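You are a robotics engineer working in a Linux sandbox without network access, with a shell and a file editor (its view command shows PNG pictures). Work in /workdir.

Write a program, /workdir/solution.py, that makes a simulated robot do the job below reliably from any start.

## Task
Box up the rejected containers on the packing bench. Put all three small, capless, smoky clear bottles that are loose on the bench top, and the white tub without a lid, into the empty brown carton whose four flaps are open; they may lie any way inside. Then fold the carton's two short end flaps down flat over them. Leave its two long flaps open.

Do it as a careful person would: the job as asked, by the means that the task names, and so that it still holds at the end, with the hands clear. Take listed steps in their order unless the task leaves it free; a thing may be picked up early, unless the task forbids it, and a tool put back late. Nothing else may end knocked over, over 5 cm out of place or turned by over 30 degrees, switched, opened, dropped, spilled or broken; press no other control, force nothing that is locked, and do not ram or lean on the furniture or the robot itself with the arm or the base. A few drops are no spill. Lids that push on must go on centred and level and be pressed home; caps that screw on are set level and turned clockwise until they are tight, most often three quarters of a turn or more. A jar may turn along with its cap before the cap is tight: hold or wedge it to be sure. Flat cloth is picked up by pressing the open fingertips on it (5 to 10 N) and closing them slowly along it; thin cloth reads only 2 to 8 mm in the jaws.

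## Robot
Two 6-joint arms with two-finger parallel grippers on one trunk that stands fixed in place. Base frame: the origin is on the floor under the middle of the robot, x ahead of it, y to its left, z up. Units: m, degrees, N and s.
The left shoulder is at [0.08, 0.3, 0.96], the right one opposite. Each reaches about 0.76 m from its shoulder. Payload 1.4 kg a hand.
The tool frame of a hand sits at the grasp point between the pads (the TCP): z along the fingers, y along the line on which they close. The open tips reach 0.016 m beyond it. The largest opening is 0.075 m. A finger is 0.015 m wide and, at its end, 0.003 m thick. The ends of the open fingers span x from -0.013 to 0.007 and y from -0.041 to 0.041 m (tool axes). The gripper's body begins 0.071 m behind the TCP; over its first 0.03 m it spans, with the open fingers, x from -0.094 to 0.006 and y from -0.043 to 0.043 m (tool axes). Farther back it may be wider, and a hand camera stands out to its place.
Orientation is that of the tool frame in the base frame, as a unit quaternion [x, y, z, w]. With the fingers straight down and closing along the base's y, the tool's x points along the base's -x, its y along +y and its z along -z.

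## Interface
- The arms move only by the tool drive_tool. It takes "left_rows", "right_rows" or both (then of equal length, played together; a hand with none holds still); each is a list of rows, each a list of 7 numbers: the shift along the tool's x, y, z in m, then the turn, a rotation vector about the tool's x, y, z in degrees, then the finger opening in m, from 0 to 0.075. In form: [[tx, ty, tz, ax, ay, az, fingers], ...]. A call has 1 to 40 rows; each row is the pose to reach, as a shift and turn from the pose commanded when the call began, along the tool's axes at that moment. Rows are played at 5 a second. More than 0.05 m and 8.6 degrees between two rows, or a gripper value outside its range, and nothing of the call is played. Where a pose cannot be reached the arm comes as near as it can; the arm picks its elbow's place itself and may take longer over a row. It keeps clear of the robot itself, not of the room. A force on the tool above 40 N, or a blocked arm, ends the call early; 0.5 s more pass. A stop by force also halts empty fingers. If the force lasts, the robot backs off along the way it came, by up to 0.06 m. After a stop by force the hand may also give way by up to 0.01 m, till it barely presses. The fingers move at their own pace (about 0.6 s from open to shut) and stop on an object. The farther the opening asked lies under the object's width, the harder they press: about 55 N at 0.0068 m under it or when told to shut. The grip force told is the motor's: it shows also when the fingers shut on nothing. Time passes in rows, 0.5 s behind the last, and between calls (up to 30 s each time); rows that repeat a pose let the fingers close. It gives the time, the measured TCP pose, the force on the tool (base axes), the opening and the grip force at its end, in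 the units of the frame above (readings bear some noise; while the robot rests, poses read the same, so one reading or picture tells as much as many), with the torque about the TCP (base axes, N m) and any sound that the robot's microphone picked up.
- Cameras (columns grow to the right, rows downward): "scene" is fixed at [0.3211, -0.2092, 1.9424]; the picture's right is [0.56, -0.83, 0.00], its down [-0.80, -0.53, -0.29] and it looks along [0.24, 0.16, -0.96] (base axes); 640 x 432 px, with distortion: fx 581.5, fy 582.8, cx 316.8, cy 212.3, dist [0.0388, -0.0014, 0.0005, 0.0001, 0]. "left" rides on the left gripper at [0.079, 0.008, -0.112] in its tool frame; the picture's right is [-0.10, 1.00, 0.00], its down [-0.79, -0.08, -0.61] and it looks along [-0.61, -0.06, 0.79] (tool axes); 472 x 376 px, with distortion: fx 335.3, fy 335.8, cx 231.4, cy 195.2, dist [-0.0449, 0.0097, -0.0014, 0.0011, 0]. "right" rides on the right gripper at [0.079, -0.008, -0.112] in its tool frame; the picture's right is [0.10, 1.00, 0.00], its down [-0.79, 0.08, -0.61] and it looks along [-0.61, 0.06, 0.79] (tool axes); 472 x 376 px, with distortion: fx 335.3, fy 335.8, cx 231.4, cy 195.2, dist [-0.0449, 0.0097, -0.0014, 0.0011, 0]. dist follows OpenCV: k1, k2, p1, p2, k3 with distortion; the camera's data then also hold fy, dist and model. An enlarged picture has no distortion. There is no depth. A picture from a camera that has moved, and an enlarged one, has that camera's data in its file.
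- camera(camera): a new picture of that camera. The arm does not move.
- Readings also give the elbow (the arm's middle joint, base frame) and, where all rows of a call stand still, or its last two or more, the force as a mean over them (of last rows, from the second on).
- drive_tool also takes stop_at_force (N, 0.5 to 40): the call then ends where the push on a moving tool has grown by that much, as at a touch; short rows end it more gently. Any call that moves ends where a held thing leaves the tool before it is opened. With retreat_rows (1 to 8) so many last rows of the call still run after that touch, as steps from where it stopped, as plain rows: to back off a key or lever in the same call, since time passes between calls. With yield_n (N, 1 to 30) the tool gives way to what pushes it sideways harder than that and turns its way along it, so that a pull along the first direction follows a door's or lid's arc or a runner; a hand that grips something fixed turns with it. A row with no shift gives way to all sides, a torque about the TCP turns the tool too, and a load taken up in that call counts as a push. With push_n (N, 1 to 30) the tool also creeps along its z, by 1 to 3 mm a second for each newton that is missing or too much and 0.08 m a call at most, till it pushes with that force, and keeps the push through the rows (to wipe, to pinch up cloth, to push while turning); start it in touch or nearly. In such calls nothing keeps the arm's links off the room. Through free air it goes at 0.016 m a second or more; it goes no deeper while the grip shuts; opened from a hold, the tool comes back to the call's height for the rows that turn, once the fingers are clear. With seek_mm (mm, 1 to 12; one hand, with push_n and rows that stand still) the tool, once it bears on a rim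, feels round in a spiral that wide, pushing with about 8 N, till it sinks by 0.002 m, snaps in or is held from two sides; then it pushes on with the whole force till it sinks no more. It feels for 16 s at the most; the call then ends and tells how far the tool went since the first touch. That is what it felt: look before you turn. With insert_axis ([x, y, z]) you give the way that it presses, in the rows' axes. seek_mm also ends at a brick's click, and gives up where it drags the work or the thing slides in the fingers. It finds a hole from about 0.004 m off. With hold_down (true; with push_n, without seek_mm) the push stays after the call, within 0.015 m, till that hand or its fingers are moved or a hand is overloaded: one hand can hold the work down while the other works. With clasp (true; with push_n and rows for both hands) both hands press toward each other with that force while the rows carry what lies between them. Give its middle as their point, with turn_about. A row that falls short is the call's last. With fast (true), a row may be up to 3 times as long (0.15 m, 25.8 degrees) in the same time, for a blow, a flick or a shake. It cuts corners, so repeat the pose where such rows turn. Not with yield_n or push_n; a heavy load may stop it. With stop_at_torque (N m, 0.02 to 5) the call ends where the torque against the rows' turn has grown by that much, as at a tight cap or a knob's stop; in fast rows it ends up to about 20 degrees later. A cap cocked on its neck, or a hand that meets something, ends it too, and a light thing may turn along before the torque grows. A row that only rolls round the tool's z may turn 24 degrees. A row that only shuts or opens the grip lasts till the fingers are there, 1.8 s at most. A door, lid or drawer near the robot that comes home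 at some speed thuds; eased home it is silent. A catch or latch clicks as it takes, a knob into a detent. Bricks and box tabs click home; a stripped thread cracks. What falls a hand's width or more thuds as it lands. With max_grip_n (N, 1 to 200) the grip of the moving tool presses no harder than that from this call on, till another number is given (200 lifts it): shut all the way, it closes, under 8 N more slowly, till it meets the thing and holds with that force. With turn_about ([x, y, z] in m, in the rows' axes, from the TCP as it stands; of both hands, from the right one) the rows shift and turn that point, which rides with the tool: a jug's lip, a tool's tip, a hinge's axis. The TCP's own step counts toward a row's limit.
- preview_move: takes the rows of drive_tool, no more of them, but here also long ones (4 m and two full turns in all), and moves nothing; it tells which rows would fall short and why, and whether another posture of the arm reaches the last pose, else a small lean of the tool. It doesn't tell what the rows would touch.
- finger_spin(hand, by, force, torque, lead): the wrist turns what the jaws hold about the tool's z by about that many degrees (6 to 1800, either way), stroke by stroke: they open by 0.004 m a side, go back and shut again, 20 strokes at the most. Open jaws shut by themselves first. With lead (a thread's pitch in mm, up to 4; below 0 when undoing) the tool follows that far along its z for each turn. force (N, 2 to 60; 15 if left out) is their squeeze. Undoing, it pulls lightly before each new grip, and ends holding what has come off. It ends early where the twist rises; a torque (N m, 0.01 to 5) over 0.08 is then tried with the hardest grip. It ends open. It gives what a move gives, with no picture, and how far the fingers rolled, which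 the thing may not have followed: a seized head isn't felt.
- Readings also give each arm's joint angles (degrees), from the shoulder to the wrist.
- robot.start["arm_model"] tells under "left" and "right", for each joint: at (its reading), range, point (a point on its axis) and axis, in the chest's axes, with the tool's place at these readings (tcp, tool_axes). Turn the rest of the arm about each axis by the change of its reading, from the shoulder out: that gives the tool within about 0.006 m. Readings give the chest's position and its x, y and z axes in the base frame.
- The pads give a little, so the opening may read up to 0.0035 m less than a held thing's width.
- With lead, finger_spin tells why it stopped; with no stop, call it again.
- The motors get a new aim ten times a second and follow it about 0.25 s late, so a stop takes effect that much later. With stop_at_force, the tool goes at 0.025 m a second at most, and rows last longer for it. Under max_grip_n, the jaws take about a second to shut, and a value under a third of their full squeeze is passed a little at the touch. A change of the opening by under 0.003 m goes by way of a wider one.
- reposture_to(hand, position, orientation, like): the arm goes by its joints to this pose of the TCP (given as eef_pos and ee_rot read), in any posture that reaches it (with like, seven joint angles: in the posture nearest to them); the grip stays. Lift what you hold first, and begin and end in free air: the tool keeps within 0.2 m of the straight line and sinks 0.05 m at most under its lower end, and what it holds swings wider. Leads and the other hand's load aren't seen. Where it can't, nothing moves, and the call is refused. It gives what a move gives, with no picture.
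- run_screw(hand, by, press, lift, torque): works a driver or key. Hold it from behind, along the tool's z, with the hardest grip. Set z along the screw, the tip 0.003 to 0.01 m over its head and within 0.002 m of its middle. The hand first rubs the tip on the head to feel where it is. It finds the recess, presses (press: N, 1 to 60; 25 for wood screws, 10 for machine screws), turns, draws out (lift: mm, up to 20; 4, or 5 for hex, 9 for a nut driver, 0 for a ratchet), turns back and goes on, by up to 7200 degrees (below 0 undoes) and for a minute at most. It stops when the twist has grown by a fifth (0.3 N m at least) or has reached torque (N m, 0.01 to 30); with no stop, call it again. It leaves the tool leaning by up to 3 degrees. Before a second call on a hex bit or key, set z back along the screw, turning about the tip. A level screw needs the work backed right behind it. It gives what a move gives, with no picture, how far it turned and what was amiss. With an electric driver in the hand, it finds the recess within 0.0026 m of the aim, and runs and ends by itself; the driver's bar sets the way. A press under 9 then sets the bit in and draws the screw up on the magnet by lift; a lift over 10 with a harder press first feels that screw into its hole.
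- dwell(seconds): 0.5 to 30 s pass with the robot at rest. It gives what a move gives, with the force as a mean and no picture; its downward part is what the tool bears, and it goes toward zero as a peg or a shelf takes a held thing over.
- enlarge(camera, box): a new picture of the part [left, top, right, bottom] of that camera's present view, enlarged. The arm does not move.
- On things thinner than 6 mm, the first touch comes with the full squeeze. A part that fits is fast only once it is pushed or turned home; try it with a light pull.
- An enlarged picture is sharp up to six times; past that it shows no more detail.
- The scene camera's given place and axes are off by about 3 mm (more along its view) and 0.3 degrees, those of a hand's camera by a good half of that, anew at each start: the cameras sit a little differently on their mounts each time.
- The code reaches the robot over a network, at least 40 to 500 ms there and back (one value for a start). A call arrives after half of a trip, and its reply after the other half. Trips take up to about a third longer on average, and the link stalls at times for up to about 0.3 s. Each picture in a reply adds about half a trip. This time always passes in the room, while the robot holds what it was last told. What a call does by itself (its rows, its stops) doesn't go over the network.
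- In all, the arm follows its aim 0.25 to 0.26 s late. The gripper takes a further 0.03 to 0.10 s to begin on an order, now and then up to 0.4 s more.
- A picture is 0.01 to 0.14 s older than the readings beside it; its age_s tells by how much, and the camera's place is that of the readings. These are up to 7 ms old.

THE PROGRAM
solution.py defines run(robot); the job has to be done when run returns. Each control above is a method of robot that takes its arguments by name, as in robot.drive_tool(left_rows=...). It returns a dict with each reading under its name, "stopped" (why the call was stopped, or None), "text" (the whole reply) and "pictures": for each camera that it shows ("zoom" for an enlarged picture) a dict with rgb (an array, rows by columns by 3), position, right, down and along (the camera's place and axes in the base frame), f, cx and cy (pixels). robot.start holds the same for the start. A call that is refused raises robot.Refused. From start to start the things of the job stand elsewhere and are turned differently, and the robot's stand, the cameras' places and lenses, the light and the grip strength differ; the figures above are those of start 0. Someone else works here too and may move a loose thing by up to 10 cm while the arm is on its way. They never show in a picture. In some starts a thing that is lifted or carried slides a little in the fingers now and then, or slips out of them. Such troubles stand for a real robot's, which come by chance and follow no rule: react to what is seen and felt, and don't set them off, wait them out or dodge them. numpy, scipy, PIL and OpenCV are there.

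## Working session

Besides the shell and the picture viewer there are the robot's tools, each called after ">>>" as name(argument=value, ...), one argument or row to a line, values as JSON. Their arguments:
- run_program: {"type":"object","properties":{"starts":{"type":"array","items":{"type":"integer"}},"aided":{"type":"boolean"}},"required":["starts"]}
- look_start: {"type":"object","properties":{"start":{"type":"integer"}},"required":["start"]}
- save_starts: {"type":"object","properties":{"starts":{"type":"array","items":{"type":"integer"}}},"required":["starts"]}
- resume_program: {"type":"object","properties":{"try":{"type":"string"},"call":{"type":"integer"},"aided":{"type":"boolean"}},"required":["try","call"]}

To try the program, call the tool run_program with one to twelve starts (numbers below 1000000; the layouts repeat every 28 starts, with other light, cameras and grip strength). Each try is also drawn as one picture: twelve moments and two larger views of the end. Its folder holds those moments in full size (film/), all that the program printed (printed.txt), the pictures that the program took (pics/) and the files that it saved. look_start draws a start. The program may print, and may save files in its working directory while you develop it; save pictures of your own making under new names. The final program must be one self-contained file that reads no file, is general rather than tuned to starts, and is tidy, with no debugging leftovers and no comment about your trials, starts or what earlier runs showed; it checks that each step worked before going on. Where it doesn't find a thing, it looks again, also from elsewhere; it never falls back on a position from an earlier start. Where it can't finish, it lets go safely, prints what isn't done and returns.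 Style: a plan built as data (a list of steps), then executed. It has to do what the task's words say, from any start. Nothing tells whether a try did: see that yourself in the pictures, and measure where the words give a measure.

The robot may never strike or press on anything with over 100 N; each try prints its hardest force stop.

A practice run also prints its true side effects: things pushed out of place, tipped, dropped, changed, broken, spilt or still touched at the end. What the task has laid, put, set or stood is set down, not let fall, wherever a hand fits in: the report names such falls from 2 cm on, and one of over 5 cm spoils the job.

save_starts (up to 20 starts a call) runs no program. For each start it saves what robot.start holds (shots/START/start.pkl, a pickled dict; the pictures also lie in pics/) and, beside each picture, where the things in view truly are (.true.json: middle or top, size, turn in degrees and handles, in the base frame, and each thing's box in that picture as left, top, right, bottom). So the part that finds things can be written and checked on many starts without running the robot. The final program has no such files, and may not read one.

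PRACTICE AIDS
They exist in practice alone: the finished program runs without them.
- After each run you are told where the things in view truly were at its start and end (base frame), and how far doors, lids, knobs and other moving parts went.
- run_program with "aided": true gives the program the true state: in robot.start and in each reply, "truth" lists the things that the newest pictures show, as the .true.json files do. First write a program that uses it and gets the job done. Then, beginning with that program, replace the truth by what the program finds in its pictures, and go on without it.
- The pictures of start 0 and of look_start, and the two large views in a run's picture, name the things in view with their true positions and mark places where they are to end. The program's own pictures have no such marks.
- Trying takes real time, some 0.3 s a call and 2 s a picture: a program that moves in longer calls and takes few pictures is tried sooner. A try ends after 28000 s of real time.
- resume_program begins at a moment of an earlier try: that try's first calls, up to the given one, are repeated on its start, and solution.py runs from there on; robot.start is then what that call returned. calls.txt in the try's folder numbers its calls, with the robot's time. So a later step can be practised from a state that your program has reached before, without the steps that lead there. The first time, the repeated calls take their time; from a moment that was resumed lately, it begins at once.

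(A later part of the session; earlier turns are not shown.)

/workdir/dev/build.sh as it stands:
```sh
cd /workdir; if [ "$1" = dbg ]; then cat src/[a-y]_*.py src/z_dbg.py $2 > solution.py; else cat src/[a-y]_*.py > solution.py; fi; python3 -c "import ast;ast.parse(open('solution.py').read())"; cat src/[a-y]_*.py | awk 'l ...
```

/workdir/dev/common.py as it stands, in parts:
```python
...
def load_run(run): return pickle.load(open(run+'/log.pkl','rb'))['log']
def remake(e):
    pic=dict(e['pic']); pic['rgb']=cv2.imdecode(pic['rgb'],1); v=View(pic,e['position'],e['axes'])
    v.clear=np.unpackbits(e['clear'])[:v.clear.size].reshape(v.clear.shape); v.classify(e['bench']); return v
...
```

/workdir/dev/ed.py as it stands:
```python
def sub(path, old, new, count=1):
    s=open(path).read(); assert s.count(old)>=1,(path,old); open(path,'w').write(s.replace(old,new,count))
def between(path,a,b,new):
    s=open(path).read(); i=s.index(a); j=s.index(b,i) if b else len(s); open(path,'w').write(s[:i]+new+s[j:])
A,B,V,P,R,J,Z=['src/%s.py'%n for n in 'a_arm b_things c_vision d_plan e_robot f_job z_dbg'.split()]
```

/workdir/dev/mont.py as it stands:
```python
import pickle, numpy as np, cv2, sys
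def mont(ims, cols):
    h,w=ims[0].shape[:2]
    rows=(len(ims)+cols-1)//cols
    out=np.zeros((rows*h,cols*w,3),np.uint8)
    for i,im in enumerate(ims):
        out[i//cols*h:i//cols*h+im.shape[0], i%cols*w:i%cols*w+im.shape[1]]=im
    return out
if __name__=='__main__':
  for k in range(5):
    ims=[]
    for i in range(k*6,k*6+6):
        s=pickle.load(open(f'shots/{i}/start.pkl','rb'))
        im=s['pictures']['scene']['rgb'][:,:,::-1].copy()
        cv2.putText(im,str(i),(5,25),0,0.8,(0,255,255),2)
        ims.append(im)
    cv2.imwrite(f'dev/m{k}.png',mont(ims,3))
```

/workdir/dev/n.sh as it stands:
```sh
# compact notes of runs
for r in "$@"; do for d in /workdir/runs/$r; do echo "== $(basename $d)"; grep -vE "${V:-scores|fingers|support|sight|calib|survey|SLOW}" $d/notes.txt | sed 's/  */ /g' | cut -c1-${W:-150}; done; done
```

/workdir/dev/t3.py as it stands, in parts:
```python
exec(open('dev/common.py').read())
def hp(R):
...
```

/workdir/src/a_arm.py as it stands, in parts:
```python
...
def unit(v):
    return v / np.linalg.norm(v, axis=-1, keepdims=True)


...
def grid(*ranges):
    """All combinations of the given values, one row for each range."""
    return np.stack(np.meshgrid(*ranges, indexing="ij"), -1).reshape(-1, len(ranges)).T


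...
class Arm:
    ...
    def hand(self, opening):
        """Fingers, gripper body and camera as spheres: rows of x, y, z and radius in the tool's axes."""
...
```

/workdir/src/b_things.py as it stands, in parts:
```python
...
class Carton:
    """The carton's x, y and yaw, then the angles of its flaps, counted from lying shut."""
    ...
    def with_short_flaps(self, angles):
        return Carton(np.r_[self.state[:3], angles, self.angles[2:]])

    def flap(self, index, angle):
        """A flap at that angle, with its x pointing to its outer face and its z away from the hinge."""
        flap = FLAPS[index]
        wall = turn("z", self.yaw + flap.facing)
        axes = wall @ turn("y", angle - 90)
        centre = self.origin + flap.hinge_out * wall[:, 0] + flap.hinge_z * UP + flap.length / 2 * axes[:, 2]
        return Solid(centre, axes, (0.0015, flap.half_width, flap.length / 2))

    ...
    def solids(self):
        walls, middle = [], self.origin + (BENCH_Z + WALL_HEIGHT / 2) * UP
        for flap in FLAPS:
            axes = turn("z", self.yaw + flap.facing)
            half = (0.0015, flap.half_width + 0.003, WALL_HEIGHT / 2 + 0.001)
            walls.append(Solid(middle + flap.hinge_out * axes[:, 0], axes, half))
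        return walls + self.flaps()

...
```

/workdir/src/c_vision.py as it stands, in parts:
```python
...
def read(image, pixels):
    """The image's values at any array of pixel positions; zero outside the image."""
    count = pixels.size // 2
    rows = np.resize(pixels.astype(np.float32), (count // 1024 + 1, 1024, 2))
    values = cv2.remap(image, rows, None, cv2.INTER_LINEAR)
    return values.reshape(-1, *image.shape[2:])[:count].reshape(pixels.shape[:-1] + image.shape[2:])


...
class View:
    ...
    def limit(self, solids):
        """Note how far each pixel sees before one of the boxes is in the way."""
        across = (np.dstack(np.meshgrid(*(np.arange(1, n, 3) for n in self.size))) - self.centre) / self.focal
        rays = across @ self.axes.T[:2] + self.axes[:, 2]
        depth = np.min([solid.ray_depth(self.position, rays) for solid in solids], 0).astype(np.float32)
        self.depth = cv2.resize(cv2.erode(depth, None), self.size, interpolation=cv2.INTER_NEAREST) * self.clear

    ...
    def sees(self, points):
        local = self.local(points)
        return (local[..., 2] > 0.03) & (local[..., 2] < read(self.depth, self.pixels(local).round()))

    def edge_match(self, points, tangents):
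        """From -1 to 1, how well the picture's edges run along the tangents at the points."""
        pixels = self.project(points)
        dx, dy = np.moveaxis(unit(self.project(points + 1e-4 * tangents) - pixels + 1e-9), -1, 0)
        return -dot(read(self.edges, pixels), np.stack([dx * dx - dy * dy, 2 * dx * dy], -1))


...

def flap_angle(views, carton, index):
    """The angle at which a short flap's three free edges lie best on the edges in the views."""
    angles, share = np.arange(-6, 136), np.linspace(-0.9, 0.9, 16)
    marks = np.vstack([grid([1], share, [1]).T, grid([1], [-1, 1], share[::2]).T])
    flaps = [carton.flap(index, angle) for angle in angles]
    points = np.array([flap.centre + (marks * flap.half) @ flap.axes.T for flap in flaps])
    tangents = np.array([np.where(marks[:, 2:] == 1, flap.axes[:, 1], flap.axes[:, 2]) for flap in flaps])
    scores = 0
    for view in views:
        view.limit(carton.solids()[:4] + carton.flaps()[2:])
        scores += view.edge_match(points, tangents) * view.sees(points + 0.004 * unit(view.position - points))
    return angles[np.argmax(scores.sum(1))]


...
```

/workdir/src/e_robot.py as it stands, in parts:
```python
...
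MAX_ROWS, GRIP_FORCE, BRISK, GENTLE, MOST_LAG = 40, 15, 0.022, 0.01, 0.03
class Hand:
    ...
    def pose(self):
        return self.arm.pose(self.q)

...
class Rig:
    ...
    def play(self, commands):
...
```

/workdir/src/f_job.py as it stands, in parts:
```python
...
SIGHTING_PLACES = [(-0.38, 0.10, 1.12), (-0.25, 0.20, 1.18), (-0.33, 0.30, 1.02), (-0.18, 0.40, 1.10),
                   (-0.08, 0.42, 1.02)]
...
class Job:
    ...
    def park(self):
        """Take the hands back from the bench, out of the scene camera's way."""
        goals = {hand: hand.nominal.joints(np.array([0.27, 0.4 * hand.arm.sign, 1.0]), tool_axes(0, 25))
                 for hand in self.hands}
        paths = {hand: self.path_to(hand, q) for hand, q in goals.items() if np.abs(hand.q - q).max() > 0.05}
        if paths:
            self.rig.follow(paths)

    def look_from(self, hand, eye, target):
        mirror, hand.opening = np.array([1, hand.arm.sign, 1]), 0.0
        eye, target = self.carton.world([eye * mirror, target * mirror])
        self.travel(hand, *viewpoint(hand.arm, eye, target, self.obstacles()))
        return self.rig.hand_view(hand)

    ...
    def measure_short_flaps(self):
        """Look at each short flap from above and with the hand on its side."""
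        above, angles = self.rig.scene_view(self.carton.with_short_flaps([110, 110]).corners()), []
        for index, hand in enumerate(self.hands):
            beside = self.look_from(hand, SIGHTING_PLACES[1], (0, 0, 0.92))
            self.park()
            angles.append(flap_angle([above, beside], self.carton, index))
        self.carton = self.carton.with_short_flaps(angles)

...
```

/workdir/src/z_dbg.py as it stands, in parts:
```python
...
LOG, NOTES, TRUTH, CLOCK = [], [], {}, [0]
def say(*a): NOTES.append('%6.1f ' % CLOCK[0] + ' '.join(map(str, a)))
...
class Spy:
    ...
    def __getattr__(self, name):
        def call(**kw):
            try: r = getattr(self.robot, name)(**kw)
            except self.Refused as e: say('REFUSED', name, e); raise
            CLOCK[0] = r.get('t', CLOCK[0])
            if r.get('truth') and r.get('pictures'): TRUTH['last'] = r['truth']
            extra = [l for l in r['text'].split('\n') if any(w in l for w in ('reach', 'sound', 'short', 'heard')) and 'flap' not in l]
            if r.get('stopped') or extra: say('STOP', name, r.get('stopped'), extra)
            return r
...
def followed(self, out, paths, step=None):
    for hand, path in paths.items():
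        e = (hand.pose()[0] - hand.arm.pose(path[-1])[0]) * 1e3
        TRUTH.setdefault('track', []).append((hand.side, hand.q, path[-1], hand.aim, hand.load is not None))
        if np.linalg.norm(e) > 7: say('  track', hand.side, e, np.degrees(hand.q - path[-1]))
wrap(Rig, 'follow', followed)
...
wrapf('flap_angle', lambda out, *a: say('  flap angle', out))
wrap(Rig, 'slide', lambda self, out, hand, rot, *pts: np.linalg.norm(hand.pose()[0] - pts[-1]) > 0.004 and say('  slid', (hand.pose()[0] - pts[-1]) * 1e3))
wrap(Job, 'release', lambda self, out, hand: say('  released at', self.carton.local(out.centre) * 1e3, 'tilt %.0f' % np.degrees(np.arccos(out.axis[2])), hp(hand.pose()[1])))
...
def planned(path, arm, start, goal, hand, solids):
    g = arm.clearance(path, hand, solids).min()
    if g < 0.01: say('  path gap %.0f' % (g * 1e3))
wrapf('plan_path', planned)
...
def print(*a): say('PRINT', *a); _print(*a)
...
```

```bash
cd /workdir; V='scores|fingers|support|sight|calib|survey|SLOW|carton now|flaps' sh dev/n.sh '009_*'; grep -B6 -A6 'PRINT pack' runs/009_start23/notes.txt runs/009_start0/notes.txt | cut -d/ -f3- | sed 's/  */ /g' | cut -c10-190 | grep -v SLOW; grep -h SLOW runs/009*/notes.txt | awk '{print $3,$4}' | tr '\n' ' '
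```

```text
== 009_start0
 45.9 grasp left t[608, 444]e[-2, -4, -1] 15/58 score 22
 84.5 track left [ 2.3 -1.8 9.4] [-0.1 -0.4 -0.3 -0.6 0.3 -0.2]
 85.5 slid [ 3.4 -1.9 8.2]
 86.5 released at [ 64.6 11.9 883.1] tilt 2 -17/59
 97.5 grasp right b[526, -399]e[-2, 1, 0] -10/58 score 22
 128.3 track right [ 0.1 -0.4 7.6] [-0.1 -0.7 -0.2 0.4 0.2 0.1]
 129.3 slid [1.3 3.2 7.1]
 130.8 released at [-12.8 33.9 877.8] tilt 8 72/51
 140.5 grasp left b[621, 142]e[1, 5, 0] -65/58 score 20
 147.2 PRINT pack container 3 of 4: the bottle is no longer where it was
 154.9 grasp left b[691, 172]e[-3, -3, 0] -10/58 score 22
 184.2 track left [-3.2 1.7 -6.6] [-0.1 -0.6 1.8 -0.1 0.1 0. ]
 188.7 released at [ 13.7 -57.8 877.8] tilt 8 -50/59
 200.4 grasp right b[711, -299]e[-2, 1, 0] 50/66 score 17
 217.4 track right [1.2 0. 8.1] [ 0. -0.3 -1. 0.5 -0.1 -0. ]
 218.4 slid [ -1.6 0.5 -10.7]
 232.0 track right [-0.5 1.1 7.4] [ 0.1 -0.8 0.1 -0. 0.3 -0. ]
 233.1 slid [0.3 2.3 6.9]
 234.5 released at [-13.8 92.9 876.5] tilt 3 79/64
 266.7 STOP drive_tool None ['heard: thud, thud']
 266.7 track left [ 0.9 -0.4 12.9] [-0.1 -0.7 -1.2 0.9 0.2 0.2]
 266.7 track right [ 1. -0. 13.4] [-0. -1.1 -0.6 0.5 0. -0.2]
 287.5 flap angle 2
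 295.5 flap angle 1
== 009_start13
 47.8 grasp right b[617, -331]e[5, -9, 0] 0/58 score 22
 78.2 track right [-2.7 -1.2 -8.8] [ 0. 0.1 1.1 0.2 -0.2 0.2]
 81.8 released at [-14.2 31.7 874.9] tilt 3 67/60
 92.6 grasp right b[723, -278]e[6, -9, 0] 5/58 score 22
 125.3 slid [-1.2 -0.4 -4.5]
 126.8 released at [ 58.5 -60.4 875.9] tilt 9 26/59
 137.4 grasp left b[765, 331]e[4, -7, 0] 5/62 score 21
 171.6 released at [-14.3 -29. 872.3] tilt 3 -65/60
 182.3 grasp left t[632, 237]e[3, -7, -1] -50/58 score 20
 212.3 released at [ 43.7 15.9 881.6] tilt 7 -38/62
 245.4 STOP drive_tool None ['heard: thud, thud']
 245.4 track left [ 6.1 -1.7 11.7] [ 0. -0.5 -0.5 -1.3 -0.2 0.1]
 245.4 track right [ 7. 2.6 15. ] [ 0.1 -1. -0. -2. -0.2 0.1]
 265.9 flap angle -1
 275.9 flap angle 2
== 009_start23
 51.8 grasp left b[685, 290]e[-1, 2, 0] 0/58 score 22
 93.5 slid [-1.8 0.9 5.5]
 95.6 released at [-16.8 -14. 878.1] tilt 10 -64/57
 97.6 track left [ 0.1 1.5 -7.2] [ 0.1 0.4 0.5 -0.2 -0. 0. ]
 98.8 slid [ 0.1 1.7 -5.5]
 107.4 grasp right b[675, -491]e[2, 2, 0] -15/58 score 22
 137.7 track right [ 0.6 -1.5 -7.5] [-0.1 -0.3 1.6 -0.5 0.1 -0.1]
 146.4 slid [-4.1 -2.6 2.7]
 147.6 released at [-19.4 42.2 882.7] tilt 18 74/63
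 150.7 slid [ 0.5 -1. -5.2]
 150.7 path gap 10
 159.2 grasp left t[686, 390]e[-1, 1, -1] 10/58 score 22
 169.9 PRINT pack container 3 of 4: the tub is no longer where it was
 178.3 grasp left t[660, 314]e[-1, 1, -1] 0/58 score 22
 195.1 path gap 7
 206.8 track left [-3.1 0.7 -6.6] [-0.1 -0.4 1.3 0.2 0.2 -0. ]
 210.4 released at [ 43.3 7.7 889.3] tilt 11 -36/64
 212.8 track left [ 0.1 0. -10.2] [ 0. 0.5 0.8 -0.8 -0. -0. ]
 222.9 grasp right b[727, -197]e[1, 3, 0] 50/74 score 1
 259.1 track right [-0.5 -0.2 -8.2] [-0. 1. -0.7 0.6 0. 0. ]
 262.4 slid [-0.2 -0.4 6.8]
 263.6 released at [ 60.2 -75.2 885.6] tilt 13 12/63
 265.7 track right [-0.1 -0.5 -8.3] [ 0. 0.9 -0.6 0.4 -0.2 -0.1]
 298.3 STOP drive_tool None ['heard: thud, thud']
 298.3 track left [ 4.5 -1.1 11.5] [ 0. -0.8 -0.1 -1.1 -0.1 -0.1]
 298.3 track right [ 5.7 1. 12.3] [-0.1 -0.4 -1.1 -0.6 0. -0.1]
 318.4 flap angle 4
 328.7 flap angle 0
== 009_start24
 44.3 grasp right b[707, -279]e[-2, 0, 0] 0/58 score 22
 77.4 released at [ 61.4 -59.3 872.6] tilt 6 16/61
 79.5 track right [ -0.3 -0.3 -15.7] [ 0. 1. 1. -0.9 -0.1 0.1]
 79.5 slid [ -0.3 -0.3 -15.7]
 79.5 path gap 8
 88.3 grasp left t[592, 321]e[-4, 3, -1] 0/58 score 22
 117.3 slid [-3.1 0.7 -2.6]
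 118.4 released at [ 56.4 15.3 879.1] tilt 4 -34/60
 121.2 path gap 8
 129.6 grasp left b[733, 359]e[-7, 4, 0] 5/58 score 22
 144.9 track left [-1.2 -0.2 -9. ] [-0.1 0.4 0.8 -0.3 0.3 -0.1]
 157.9 track left [ -2.5 0.5 -12.5] [-0.1 0.2 1.6 -0.4 0.1 -0.1]
 161.9 released at [ -1.5 -44.7 881.7] tilt 15 -67/55
 163.2 path gap 4
 171.3 grasp right b[582, -423]e[-4, 0, 0] -15/58 score 22
 201.5 track right [-2.8 0.6 -9.1] [ 0.2 1.1 -1.2 1.6 -0.2 0. ]
 204.5 released at [-18.1 28.3 881.8] tilt 14 67/63
 207.1 slid [-0.3 -0.6 -4.5]
 207.1 path gap 4
 232.2 STOP drive_tool None ['heard: thud, thud']
 232.2 track left [ 4.4 0.6 10.5] [ 0.1 -1. 0.2 -1.1 -0. 0.3]
 232.2 track right [ 6. 1. 12.3] [-0.1 -0.9 0.3 -1.8 0.1 -0.3]
 250.8 flap angle 9
 261.1 flap angle 6
- 150.7 slid [ 0.5 -1. -5.2]
- 150.7 path gap 10
- 159.2 scores b0.71 b0.68 b0.65 t0.54 t~0.44
- 159.2 survey carton [649.8 1.4] 0.2 e [-0.2 1.4] loose b[726, -198]e[0, 2, 0] t[686, 390]e[-1, 1, -1] packed b[649, 40]e[0, 2, 0] b[638, -12]e[0, -1, 0]
- 159.2 grasp left t[686, 390]e[-1, 1, -1] 10/58 score 22
: 169.9 PRINT pack container 3 of 4: the tub is no longer where it was
- 178.3 scores b0.67 b0.66 b0.63 t0.57
- 178.3 survey carton [649.8 1.4] 0.2 e [-0.2 1.4] loose b[726, -198]e[0, 2, 0] t[660, 314]e[-1, 1, -1] packed b[638, -12]e[0, -1, 0] b[649, 38]e[0, 0, 0]
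- 178.3 grasp left t[660, 314]e[-1, 1, -1] 0/58 score 22
- 185.3 sight [ 4.2 0.4 -0.2] 0.42
- 188.0 sight [ 2.4 -0.1 0.8] 0.42
- 192.9 fingers 0.0 0.0601

- 129.3 slid [1.3 3.2 7.1]
- 130.8 fingers 0.05 0.0502
- 130.8 released at [-12.8 33.9 877.8] tilt 8 72/51
- 140.5 scores b0.81 b0.73 b0.52 b~0.30 t0.56
- 140.5 survey carton [588.2 -84.7] 3.7 e [-2.8 -1.7] loose b[711, -299]e[-2, 1, 0] b[621, 142]e[1, 5, 0] packed b[573, -78]e[-1, -2, 0] t[650, -66]e[-1, -1, -1]
- 140.5 grasp left b[621, 142]e[1, 5, 0] -65/58 score 20
: 147.2 PRINT pack container 3 of 4: the bottle is no longer where it was
- 154.9 scores b0.81 b0.73 b0.72 t0.56
- 154.9 survey carton [588.2 -84.7] 3.7 e [-2.8 -1.7] loose b[712, -299]e[-1, 1, 0] b[691, 172]e[-3, -3, 0] packed b[573, -78]e[-1, -2, 0] t[650, -66]e[-1, -1, -1]
- 154.9 grasp left b[691, 172]e[-3, -3, 0] -10/58 score 22
- 161.8 sight [0.6 1.4 0.9] 0.63
- 164.0 sight [ 4.4 1.5 -0.8] 0.61
- 168.9 fingers 0.0 0.032
best_item 5.7 find_items 6.8 best_item 5.3 find_items 6.2 best_item 4.8 find_items 5.6 best_item 6.0 find_items 7.1 best_item 5.2 find_items 6.2 find_items 4.5 best_item 5.2 find_items 6.1 best_item 5.6 find_items 6.5 best_item 4.0 find_items 4.7 
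```

```bash
cd /workdir; python3 - <<'E'
exec(open('dev/ed.py').read())
between(R,'        short = (hand.arm.pose(path[-1])','    def set_fingers','''        for _ in range(2):
            p = hand.pose()[0]
            short = hand.arm.pose(path[-1])[0][2] - p[2]
            if -0.014 < short < 0.02 and abs(short) > 0.004:
                shoulder = short / np.linalg.norm(p - hand.arm.base) * np.eye(6)[1]
                self.play({hand: hand.aim - shoulder * [[0.5], [1]]})

''')
E
cat > dev/t15.py <<'E'
exec(open('dev/common.py').read())
def curve(views, carton, index):
    angles, share = np.arange(-6, 136), np.linspace(-0.9, 0.9, 16)
    marks = np.vstack([grid([1], share, [1]).T, grid([1], [-1, 1], share[::2]).T])
    flaps = [carton.flap(index, angle) for angle in angles]
    points = np.array([flap.centre + (marks * flap.half) @ flap.axes.T for flap in flaps])
    tangents = np.array([np.where(marks[:, 2:] == 1, flap.axes[:, 1], flap.axes[:, 2]) for flap in flaps])
    return angles,[(view.edge_match(points, tangents) * view.sees(points+0.004*unit(view.position-points))).mean(1) for view in views]
for run in sorted(glob.glob('runs/'+sys.argv[1])):
    E=load_run(run)[-3:]
    V=[remake(e) for e in E]; C=Carton(E[0]['carton'])
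    for v in V: v.limit(C.solids()[:4]+C.flaps()[2:])
    for k in (0,1):
        a,S=curve([V[0],V[1+k]],C,k)
        print(run[5:],k,*[(s[:30:3]*100).round().astype(int) for s in S],'hand beyond 15: %d'%(100*S[1][21:].max()))
E
python3 dev/t15.py '009*'
```

```text
009_start0 0 [59 64 64 71 69 70 47 36 36 36] [23 51 58 51 28 15 10  7  4 -2] hand beyond 15: 14
009_start0 1 [62 58 56 60 76 84 86 84 75 57] [18 45 57 54 36 22 14 13  9  8] hand beyond 15: 20
009_start13 0 [47 48 48 49 54 55 59 62 66 77] [21 47 51 44 31 16  6 -1  1 -4] hand beyond 15: 17
009_start13 1 [36 44 47 55 71 48 30 30 43 44] [17 43 51 48 28 10  3  3 -1 -2] hand beyond 15: 31
009_start23 0 [46 59 66 69 66 48 47 47 43 40] [18 36 50 44 33 23 17  9  2  2] hand beyond 15: 21
009_start23 1 [59 70 68 65 55 52 47 48 48 48] [15 34 51 46 30  9  6  8  8  5] hand beyond 15: 18
009_start24 0 [47 51 48 49 56 82 85 87 83 84] [19 34 42 41 33 25 16  9  7  0] hand beyond 15: 24
009_start24 1 [33 41 48 52 76 66 41 41 43 46] [17 37 48 42 30 16 10  8  7  6] hand beyond 15: 18
```

```bash
cd /workdir; python3 - <<'E'
exec(open('dev/ed.py').read())
sub(V,'def flap_angle(views, carton, index)','def flap_angle(view, carton, index)')
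sub(V,'lie best on the edges in the views','lie best on the edges in the view')
between(V,'    scores = 0\n','    return angles[np.argmax(scores.sum','''    view.limit(carton.solids()[:4] + carton.flaps()[2:])
    scores = view.edge_match(points, tangents) * view.sees(points + 0.004 * unit(view.position - points))
''')
between(J,'        """Look at each short flap','        self.carton = self.carton.with_short_flaps(angles)','''        angles = []
        for index, hand in enumerate(self.hands):
            angles.append(flap_angle(self.look_from(hand, SIGHTING_PLACES[1], (0, 0, 0.92)), self.carton, index))
            self.park()
''')
sub(Z,"if np.linalg.norm(e) > 7: say('  track'","if np.linalg.norm(e) > 9 and (np.linalg.norm(e) > 17 or step != GENTLE / 3): say('  track'")
sub(Z,"> 0.004 and say('  slid'","> 0.007 and say('  slid'")
sub(Z,"if r.get('stopped') or extra:","if r.get('stopped') or (extra and not (TRUTH['step'].startswith('fold') and 'thud' in extra[0])):")
sub(Z,"if g < 0.01: say","if g < 0.006: say")
E
sh dev/build.sh dbg
```

```text
1184
```

>>> run_program(
  starts=[30,32,34,37,38,39],
  aided=true,
)

```text
start 30: the program ran to its end; ended at 572 s after 188 calls; force stops 0; side effects: none; picture: runs/010_start30/film.png
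truly, at the start (base frame, m): retained sample bottle middle [0.599, -0.298, 0.862], turned 156.0 degrees; bench carton middle [0.6, -0.05, 0.871], turned -90.0 degrees; retained sample bottle middle [0.696, 0.215, 0.862], turned -84.0 degrees; cracked bottle middle [0.511, -0.376, 0.862], turned 103.0 degrees; small tub middle [0.628, 0.306, 0.869], turned -78.0 degrees; bench carton first short flap middle [0.6, -0.212, 0.968], turned to 100.0 degrees (shut 0.0, open 115.0); bench carton second short flap middle [0.6, 0.114, 0.968], turned to 103.0 degrees (shut 0.0, open 115.0); bench carton second long flap middle [0.48, -0.05, 0.972], turned to 109.0 degrees (shut 0.0, open 115.0); tool drawer middle [0.624, -0.45, 0.695], slid to 0.0 (shut 0.0, open 0.36); bench carton first long flap middle [0.717, -0.05, 0.973], turned to 106.0 degrees (shut 0.0, open 115.0); packed carton first long flap middle [0.817, 0.418, 0.928], turned to 3.7 degrees (shut 0.0, open 115.0)
truly, at the end (base frame, m): retained sample bottle middle [0.565, -0.038, 0.868], turned -141.0 degrees; bench carton middle [0.6, -0.05, 0.871], turned -90.0 degrees; retained sample bottle middle [0.584, -0.095, 0.868], turned -149.0 degrees; small tub middle [0.656, -0.067, 0.875], turned -102.0 degrees; bench carton first short flap middle [0.6, -0.154, 0.92], turned to -0.0 degrees (shut 0.0, open 115.0); bench carton second short flap middle [0.601, 0.054, 0.92], turned to -0.0 degrees (shut 0.0, open 115.0); bench carton second long flap middle [0.481, -0.05, 0.972], turned to 109.2 degrees (shut 0.0, open 115.0); bench carton first long flap middle [0.718, -0.05, 0.973], turned to 106.2 degrees (shut 0.0, open 115.0); scale tare button middle [0.764, -0.022, 0.852], slid to -0.0 (shut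 0.0, open 0.005); parcel scale middle [0.89, 0.06, 0.847], turned 90.0 degrees
truly, parts that move: bench carton first short flap turns from 0 (shut) to 115 (open) degrees: 100 at the start, -0 to 100 on the way, -0 at the end; bench carton second short flap turns from 0 (shut) to 115 (open) degrees: 103 at the start, -0 to 103 on the way, -0 at the end; bench carton second long flap turns from 0 (shut) to 115 (open) degrees: 109 at the start, 109 to 109.2 on the way, 109.2 at the end; tool drawer slides from 0 (shut) to 360 (open) mm: 0 at the start, 0 to 0 on the way, 0 at the end; bench carton first long flap turns from 0 (shut) to 115 (open) degrees: 106 at the start, 106 to 106.2 on the way, 106.2 at the end; packed carton first long flap turns from 0 (shut) to 115 (open) degrees: 3.7 at the start, 3.7 to 3.7 on the way, 3.7 at the end; scale tare button slides from 0 (shut) to 5 (open) mm: -0 at the start, -0 to -0 on the way, -0 at the end; supply drawer slides from 0 (shut) to 360 (open) mm: 0 at the start, 0 to 0 on the way, 0 at the end
pack container 4 of 4: something held the arm back
withdrawing: something held the arm back
withdrawing: something held the arm back
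withdrawing: something held the arm back
fold the short flaps: something held the arm back
withdrawing: something held the arm back
withdrawing: something held the arm back
withdrawing: something held the arm back
fold the short flaps: something held the arm back
withdrawing: something held the arm back
withdrawing: something held the arm back
withdrawing: something held the arm back
fold the short flaps: something held the arm back
withdrawing: something held the arm back
withdrawing: something held the arm back
withdrawing: something held the arm back
Not done: fold the short flaps

start 32: the program ran to its end; ended at 252 s after 117 calls; force stops 0; side effects: none; picture: runs/010_start32/film.png
truly, at the start (base frame, m): retained sample bottle middle [0.71, -0.247, 0.862], turned -91.0 degrees; bench carton middle [0.632, -0.008, 0.871], turned -87.0 degrees; retained sample bottle middle [0.634, 0.294, 0.862], turned -96.0 degrees; cracked bottle middle [0.555, -0.377, 0.862], turned 142.0 degrees; small tub middle [0.655, 0.421, 0.869], turned 158.0 degrees; bench carton first short flap middle [0.64, -0.17, 0.968], turned to 100.0 degrees (shut 0.0, open 115.0); bench carton second short flap middle [0.623, 0.156, 0.968], turned to 103.0 degrees (shut 0.0, open 115.0); bench carton second long flap middle [0.512, -0.014, 0.972], turned to 109.0 degrees (shut 0.0, open 115.0); tool drawer middle [0.674, -0.4, 0.695], slid to 0.0 (shut 0.0, open 0.36)
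truly, at the end (base frame, m): retained sample bottle middle [0.616, 0.01, 0.868], turned -37.0 degrees; bench carton middle [0.632, -0.008, 0.871], turned -87.0 degrees; retained sample bottle middle [0.635, -0.062, 0.868], turned 178.0 degrees; cracked bottle middle [0.614, 0.08, 0.868], turned -137.0 degrees; small tub middle [0.683, 0.01, 0.875], turned 110.0 degrees; bench carton first short flap middle [0.638, -0.112, 0.92], turned to -0.0 degrees (shut 0.0, open 115.0); bench carton second short flap middle [0.627, 0.096, 0.92], turned to -0.0 degrees (shut 0.0, open 115.0)
truly, parts that move: bench carton first short flap turns from 0 (shut) to 115 (open) degrees: 100 at the start, -0 to 100 on the way, -0 at the end; bench carton second short flap turns from 0 (shut) to 115 (open) degrees: 103 at the start, -0 to 103 on the way, -0 at the end; bench carton second long flap turns from 0 (shut) to 115 (open) degrees: 109 at the start, 109 to 109.1 on the way, 109.1 at the end; tool drawer slides from 0 (shut) to 360 (open) mm: 0 at the start, 0 to 0 on the way, 0 at the end; bench carton first long flap turns from 0 (shut) to 115 (open) degrees: 106 at the start, 106 to 106.1 on the way, 106.1 at the end; scale tare button slides from 0 (shut) to 5 (open) mm: -0 at the start, -0 to -0 on the way, -0 at the end; packed carton first long flap turns from 0 (shut) to 115 (open) degrees: 3.7 at the start, 3.7 to 3.7 on the way, 3.7 at the end; packed carton second short flap turns from 0 (shut) to 115 (open) degrees: -0 at the start, -0 to -0 on the way, -0 at the end
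The containers are in the carton and its short flaps are down.

start 34: the program ran to its end; ended at 290 s after 122 calls; force stops 0; side effects: none; picture: runs/010_start34/film.png
truly, at the start (base frame, m): retained sample bottle middle [0.666, -0.198, 0.862], turned -24.0 degrees; bench carton middle [0.6, 0.0, 0.871], turned -90.0 degrees; retained sample bottle middle [0.61, 0.268, 0.862], turned 26.0 degrees; cracked bottle middle [0.64, -0.327, 0.862], turned -36.0 degrees; small tub middle [0.522, 0.35, 0.869], turned -163.0 degrees; bench carton first short flap middle [0.6, -0.162, 0.968], turned to 100.0 degrees (shut 0.0, open 115.0); bench carton second short flap middle [0.6, 0.164, 0.968], turned to 103.0 degrees (shut 0.0, open 115.0); tool drawer middle [0.624, -0.4, 0.695], slid to 0.0 (shut 0.0, open 0.36); bench carton second long flap middle [0.48, 0.0, 0.972], turned to 109.0 degrees (shut 0.0, open 115.0); bench carton first long flap middle [0.717, 0.0, 0.973], turned to 106.0 degrees (shut 0.0, open 115.0)
truly, at the end (base frame, m): retained sample bottle middle [0.587, 0.077, 0.868], turned -13.0 degrees; bench carton middle [0.6, 0.0, 0.871], turned -90.0 degrees; retained sample bottle middle [0.626, -0.047, 0.868], turned -22.0 degrees; cracked bottle middle [0.65, 0.042, 0.868], turned 13.0 degrees; small tub middle [0.598, 0.0, 0.875], turned 122.0 degrees; bench carton first short flap middle [0.6, -0.104, 0.92], turned to -0.0 degrees (shut 0.0, open 115.0); bench carton second short flap middle [0.6, 0.104, 0.92], turned to -0.0 degrees (shut 0.0, open 115.0)
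truly, parts that move: bench carton first short flap turns from 0 (shut) to 115 (open) degrees: 100 at the start, -0 to 100 on the way, -0 at the end; bench carton second short flap turns from 0 (shut) to 115 (open) degrees: 103 at the start, -0 to 103.1 on the way, -0 at the end; tool drawer slides from 0 (shut) to 360 (open) mm: 0 at the start, 0 to 0 on the way, 0 at the end; bench carton second long flap turns from 0 (shut) to 115 (open) degrees: 109 at the start, 109 to 109.2 on the way, 109.2 at the end; bench carton first long flap turns from 0 (shut) to 115 (open) degrees: 106 at the start, 106 to 106.2 on the way, 106.2 at the end; scale tare button slides from 0 (shut) to 5 (open) mm: -0 at the start, -0 to -0 on the way, -0 at the end; packed carton first long flap turns from 0 (shut) to 115 (open) degrees: 3.7 at the start, 3.7 to 3.7 on the way, 3.7 at the end; packed carton second short flap turns from 0 (shut) to 115 (open) degrees: -0 at the start, -0 to -0 on the way, -0 at the end
The containers are in the carton and its short flaps are down.

start 37: the program ran to its end; ended at 268 s after 114 calls; force stops 0; side effects: none; picture: runs/010_start37/film.png
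truly, at the start (base frame, m): retained sample bottle middle [0.517, -0.311, 0.862], turned 94.0 degrees; bench carton middle [0.596, 0.013, 0.871], turned 86.0 degrees; retained sample bottle middle [0.693, 0.241, 0.862], turned 157.0 degrees; cracked bottle middle [0.585, -0.392, 0.862], turned -162.0 degrees; small tub middle [0.625, 0.398, 0.869], turned 177.0 degrees; bench carton first short flap middle [0.606, 0.174, 0.968], turned to 100.0 degrees (shut 0.0, open 115.0); bench carton second short flap middle [0.586, -0.151, 0.968], turned to 103.0 degrees (shut 0.0, open 115.0); bench carton first long flap middle [0.479, 0.02, 0.973], turned to 106.0 degrees (shut 0.0, open 115.0); tool drawer middle [0.624, -0.4, 0.695], slid to 0.0 (shut 0.0, open 0.36); bench carton second long flap middle [0.715, 0.006, 0.972], turned to 109.0 degrees (shut 0.0, open 115.0)
truly, at the end (base frame, m): retained sample bottle middle [0.648, 0.052, 0.868], turned 143.0 degrees; bench carton middle [0.596, 0.013, 0.871], turned 86.0 degrees; retained sample bottle middle [0.611, -0.047, 0.868], turned 131.0 degrees; cracked bottle middle [0.596, 0.097, 0.868], turned -76.0 degrees; small tub middle [0.597, 0.008, 0.875], turned 97.0 degrees; bench carton first short flap middle [0.602, 0.117, 0.92], turned to -0.0 degrees (shut 0.0, open 115.0); bench carton second short flap middle [0.59, -0.091, 0.92], turned to -0.0 degrees (shut 0.0, open 115.0); bench carton first long flap middle [0.479, 0.02, 0.973], turned to 106.1 degrees (shut 0.0, open 115.0)
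truly, parts that move: bench carton first short flap turns from 0 (shut) to 115 (open) degrees: 100 at the start, -0 to 100 on the way, -0 at the end; bench carton second short flap turns from 0 (shut) to 115 (open) degrees: 103 at the start, -0 to 103 on the way, -0 at the end; bench carton first long flap turns from 0 (shut) to 115 (open) degrees: 106 at the start, 106 to 106.1 on the way, 106.1 at the end; tool drawer slides from 0 (shut) to 360 (open) mm: 0 at the start, 0 to 0 on the way, 0 at the end; bench carton second long flap turns from 0 (shut) to 115 (open) degrees: 109 at the start, 109 to 109.1 on the way, 109.1 at the end; packed carton first long flap turns from 0 (shut) to 115 (open) degrees: 3.7 at the start, 3.7 to 3.7 on the way, 3.7 at the end; packed carton second short flap turns from 0 (shut) to 115 (open) degrees: -0 at the start, -0 to -0 on the way, -0 at the end; packed carton second long flap turns from 0 (shut) to 115 (open) degrees: 6.7 at the start, 6.7 to 6.7 on the way, 6.7 at the end
The containers are in the carton and its short flaps are down.

start 38: the program ran to its end; ended at 298 s after 124 calls; force stops 0; side effects: none; picture: runs/010_start38/film.png
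truly, at the start (base frame, m): retained sample bottle middle [0.705, -0.307, 0.862], turned -81.0 degrees; bench carton middle [0.571, -0.029, 0.871], turned 82.0 degrees; retained sample bottle middle [0.559, 0.238, 0.862], turned 67.0 degrees; cracked bottle middle [0.615, -0.447, 0.862], turned -9.0 degrees; small tub middle [0.645, 0.492, 0.869], turned -165.0 degrees; bench carton first short flap middle [0.594, 0.131, 0.968], turned to 100.0 degrees (shut 0.0, open 115.0); bench carton second short flap middle [0.548, -0.192, 0.968], turned to 103.0 degrees (shut 0.0, open 115.0); bench carton first long flap middle [0.455, -0.013, 0.973], turned to 106.0 degrees (shut 0.0, open 115.0); tool drawer middle [0.624, -0.4, 0.695], slid to 0.0 (shut 0.0, open 0.36); bench carton second long flap middle [0.69, -0.046, 0.972], turned to 109.0 degrees (shut 0.0, open 115.0)
truly, at the end (base frame, m): retained sample bottle middle [0.611, 0.007, 0.868], turned -36.0 degrees; bench carton middle [0.571, -0.029, 0.871], turned 82.0 degrees; retained sample bottle middle [0.587, -0.087, 0.868], turned 15.0 degrees; cracked bottle middle [0.576, 0.075, 0.868], turned 65.0 degrees; small tub middle [0.556, -0.026, 0.875], turned 100.0 degrees; bench carton first short flap middle [0.586, 0.074, 0.92], turned to -0.0 degrees (shut 0.0, open 115.0); bench carton second short flap middle [0.557, -0.132, 0.92], turned to -0.0 degrees (shut 0.0, open 115.0); bench carton first long flap middle [0.455, -0.013, 0.973], turned to 106.1 degrees (shut 0.0, open 115.0)
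truly, parts that move: bench carton first short flap turns from 0 (shut) to 115 (open) degrees: 100 at the start, -0 to 100 on the way, -0 at the end; bench carton second short flap turns from 0 (shut) to 115 (open) degrees: 103 at the start, -0 to 103 on the way, -0 at the end; bench carton first long flap turns from 0 (shut) to 115 (open) degrees: 106 at the start, 106 to 106.1 on the way, 106.1 at the end; tool drawer slides from 0 (shut) to 360 (open) mm: 0 at the start, 0 to 0 on the way, 0 at the end; bench carton second long flap turns from 0 (shut) to 115 (open) degrees: 109 at the start, 109 to 109.1 on the way, 109.1 at the end; packed carton first long flap turns from 0 (shut) to 115 (open) degrees: 3.7 at the start, 3.7 to 3.7 on the way, 3.7 at the end; packed carton second short flap turns from 0 (shut) to 115 (open) degrees: -0 at the start, -0 to -0 on the way, -0 at the end; scale tare button slides from 0 (shut) to 5 (open) mm: -0 at the start, -0 to -0 on the way, -0 at the end
pack container 3 of 4: the tub is no longer where it was
The containers are in the carton and its short flaps are down.

start 39: the program ran to its end; ended at 280 s after 134 calls; force stops 0; side effects: none; picture: runs/010_start39/film.png
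truly, at the start (base frame, m): retained sample bottle middle [0.519, -0.28, 0.862], turned 65.0 degrees; bench carton middle [0.6, 0.0, 0.871], turned -90.0 degrees; retained sample bottle middle [0.513, 0.217, 0.862], turned 116.0 degrees; cracked bottle middle [0.624, -0.411, 0.862], turned 113.0 degrees; small tub middle [0.682, 0.305, 0.869], turned 23.0 degrees; bench carton first short flap middle [0.6, -0.162, 0.968], turned to 100.0 degrees (shut 0.0, open 115.0); bench carton second short flap middle [0.6, 0.164, 0.968], turned to 103.0 degrees (shut 0.0, open 115.0); bench carton second long flap middle [0.48, 0.0, 0.972], turned to 109.0 degrees (shut 0.0, open 115.0); tool drawer middle [0.624, -0.4, 0.695], slid to 0.0 (shut 0.0, open 0.36); bench carton first long flap middle [0.717, 0.0, 0.973], turned to 106.0 degrees (shut 0.0, open 115.0)
truly, at the end (base frame, m): retained sample bottle middle [0.634, 0.01, 0.868], turned 101.0 degrees; bench carton middle [0.6, 0.0, 0.871], turned -90.0 degrees; retained sample bottle middle [0.618, -0.05, 0.868], turned 117.0 degrees; cracked bottle middle [0.605, 0.06, 0.868], turned -169.0 degrees; small tub middle [0.575, 0.001, 0.875], turned -42.0 degrees; bench carton first short flap middle [0.6, -0.104, 0.92], turned to -0.0 degrees (shut 0.0, open 115.0); bench carton second short flap middle [0.6, 0.104, 0.92], turned to -0.0 degrees (shut 0.0, open 115.0)
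truly, parts that move: bench carton first short flap turns from 0 (shut) to 115 (open) degrees: 100 at the start, -0 to 100 on the way, -0 at the end; bench carton second short flap turns from 0 (shut) to 115 (open) degrees: 103 at the start, -0 to 103.1 on the way, -0 at the end; bench carton second long flap turns from 0 (shut) to 115 (open) degrees: 109 at the start, 109 to 109.2 on the way, 109.2 at the end; tool drawer slides from 0 (shut) to 360 (open) mm: 0 at the start, 0 to 0 on the way, 0 at the end; bench carton first long flap turns from 0 (shut) to 115 (open) degrees: 106 at the start, 106 to 106.2 on the way, 106.2 at the end; scale tare button slides from 0 (shut) to 5 (open) mm: -0 at the start, -0 to -0 on the way, -0 at the end; packed carton first long flap turns from 0 (shut) to 115 (open) degrees: 3.7 at the start, 3.7 to 3.7 on the way, 3.7 at the end; packed carton second short flap turns from 0 (shut) to 115 (open) degrees: -0 at the start, -0 to -0 on the way, -0 at the end
pack container 4 of 4: a move ended early: stopped in row 1 (left hand): the held thing left the tool; the commanded pose is now the measured one
The containers are in the carton and its short flaps are down.
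```

```bash
cd /workdir; awk '$1>150 && $1<290' runs/010_start30/notes.txt | grep -v SLOW | sed 's/  */ /g' | cut -c1-170; grep -B9 -A8 'PRINT pack' runs/010_start39/notes.txt | sed 's/  */ /g' | cut -c1-190; V='scores|fingers|support|sight|calib|survey|SLOW|carton now|flaps|grasp|released|PRINT' sh dev/n.sh '010_start3[24789]'
```

```text
 151.2 scores b0.80 b0.64 b0.57 t0.78
 151.2 survey carton [601.3 -54. ] 0.0 e [ 1.3 -4. ] loose b[601, -299]e[2, -1, 0] b[696, 216]e[0, 1, 0] packed b[618, 26]e[2, -5, 0] t[657, -71]e[1, -4, -1]
 151.2 grasp left b[696, 216]e[0, 1, 0] -5/58 score 22
 159.5 sight [ 1.4 -5.6 -0. ] 0.54
 162.6 sight [-3.5 1.1 1.9] 0.50
 168.3 fingers 0.0 0.0328
 183.8 track left [ -3.5 2.8 -10.8] [ 0. -0.7 3.1 -1.2 0.1 0.1]
 187.6 fingers 0.051 0.0508
 187.6 released at [-17.3 -43.4 873.5] tilt 1 -70/58
 198.8 scores b0.80 b0.74 b0.65 t0.78
 198.8 survey carton [601.3 -54. ] 0.0 e [ 1.3 -4. ] loose b[601, -299]e[2, -1, 0] packed b[618, 26]e[2, -5, 0] b[586, -100]e[2, -5, 0] t[657, -71]e[1, -4, -1]
 198.8 grasp right b[601, -299]e[2, -1, 0] 10/58 score 22
 205.8 sight [ 4.5 -0.5 0.2] 0.59
 208.7 sight [ 0.6 -0.8 1.5] 0.64
 214.4 fingers 0.0 0.0311
 235.7 STOP drive_tool None ["right hand out of reach, approached as far as the arm can: row 1 (row 1: the arm can't take that pose from this posture; short by 0.0 m and 
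 235.7 fingers 0.049 0.0491
 235.7 released at [-27.4 35.4 874.4] tilt 7 78/56
 256.1 PRINT pack container 4 of 4: something held the arm back
 274.2 PRINT withdrawing: something held the arm back
 276.5 track right [ -5. -3.2 -11.7] [ -0.5 -8.4 19.4 -13.1 1.3 0.1]
 279.1 slid [-6.5 -4.9 -1.9]
 160.0 fingers 0.05 0.0502
 160.0 released at [ 43.7 14. 876.1] tilt 9 44/56
 170.1 scores b0.69 b0.63 b0.59 t0.85
 170.1 survey carton [596.5 1.1] 0.0 e [-3.5 1.1] loose b[513, 215]e[0, -2, 0] packed b[602, 63]e[-3, 3, 0] b[629, 9]e[-5, -1, 0] t[571, 2]e[-3, 1, -1]
 170.1 grasp left b[513, 215]e[0, -2, 0] -60/58 score 20
 175.1 sight [-3.6 2.3 1.5] 0.58
 177.6 sight [ 0.7 -2. 0.1] 0.62
 182.6 fingers 0.0 0.0322
 186.8 STOP drive_tool stopped in row 1 (left hand): the held thing left the tool; the commanded pose is now the measured one []
 186.8 PRINT pack container 4 of 4: a move ended early: stopped in row 1 (left hand): the held thing left the tool; the commanded pose is now the measured one
 194.2 scores b0.69 b0.63 b0.61 t0.85
 194.2 survey carton [596.5 1.1] 0.0 e [-3.5 1.1] loose b[513, 211]e[0, -3, 0] packed b[602, 63]e[-3, 3, 0] b[629, 9]e[-5, -1, 0] t[571, 2]e[-3, 1, -1]
 194.2 grasp left b[513, 211]e[0, -3, 0] -60/58 score 20
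 199.4 sight [-2.8 2.7 1.5] 0.59
 201.9 sight [-1.3 -0.7 0. ] 0.62
 206.8 fingers 0.0 0.0319
 226.1 fingers 0.05 0.0499
 226.1 released at [ 17.6 -64. 876.3] tilt 14 -51/54
== 010_start32
 154.3 track right [0.6 2.5 9.3] [ 0. -0.5 -0.2 -0.5 0.6 0.1]
 156.3 slid [0.6 3.6 8.1]
 237.5 flap angle 1
 247.1 flap angle 0
== 010_start34
 181.0 slid [5.4 4.3 5.6]
 275.4 flap angle 1
 285.2 flap angle 0
== 010_start37
 115.9 track right [2. 1.4 9.3] [ 0. -0.4 -0.5 -0.1 -0. -0.1]
 117.8 slid [4.7 3.6 7. ]
 120.9 path gap 5
 164.1 track right [ 3.2 4.5 17.2] [ 0.1 -1.4 0.4 -1.8 0.4 0. ]
 164.1 slid [ 3.2 4.5 17.2]
 208.9 slid [ 5.5 -5.3 3.5]
 254.2 flap angle 2
 263.4 flap angle 0
== 010_start38
 81.2 track right [1.5 1.6 9.6] [-0. -0.9 0.5 -1.1 0.3 0.1]
 83.2 slid [3. 3.7 8.2]
 86.5 path gap 4
 284.2 flap angle 0
 293.2 flap angle -1
== 010_start39
 73.9 track right [0.5 2.2 9. ] [ 0.1 -0.9 0.5 -0.8 0.1 0. ]
 76.0 slid [0.8 2.8 7.8]
 186.8 STOP drive_tool stopped in row 1 (left hand): the held thing left the tool; the commanded pose is now the measured one []
 228.6 path gap 1
 266.4 flap angle 1
 275.4 flap angle -1
```

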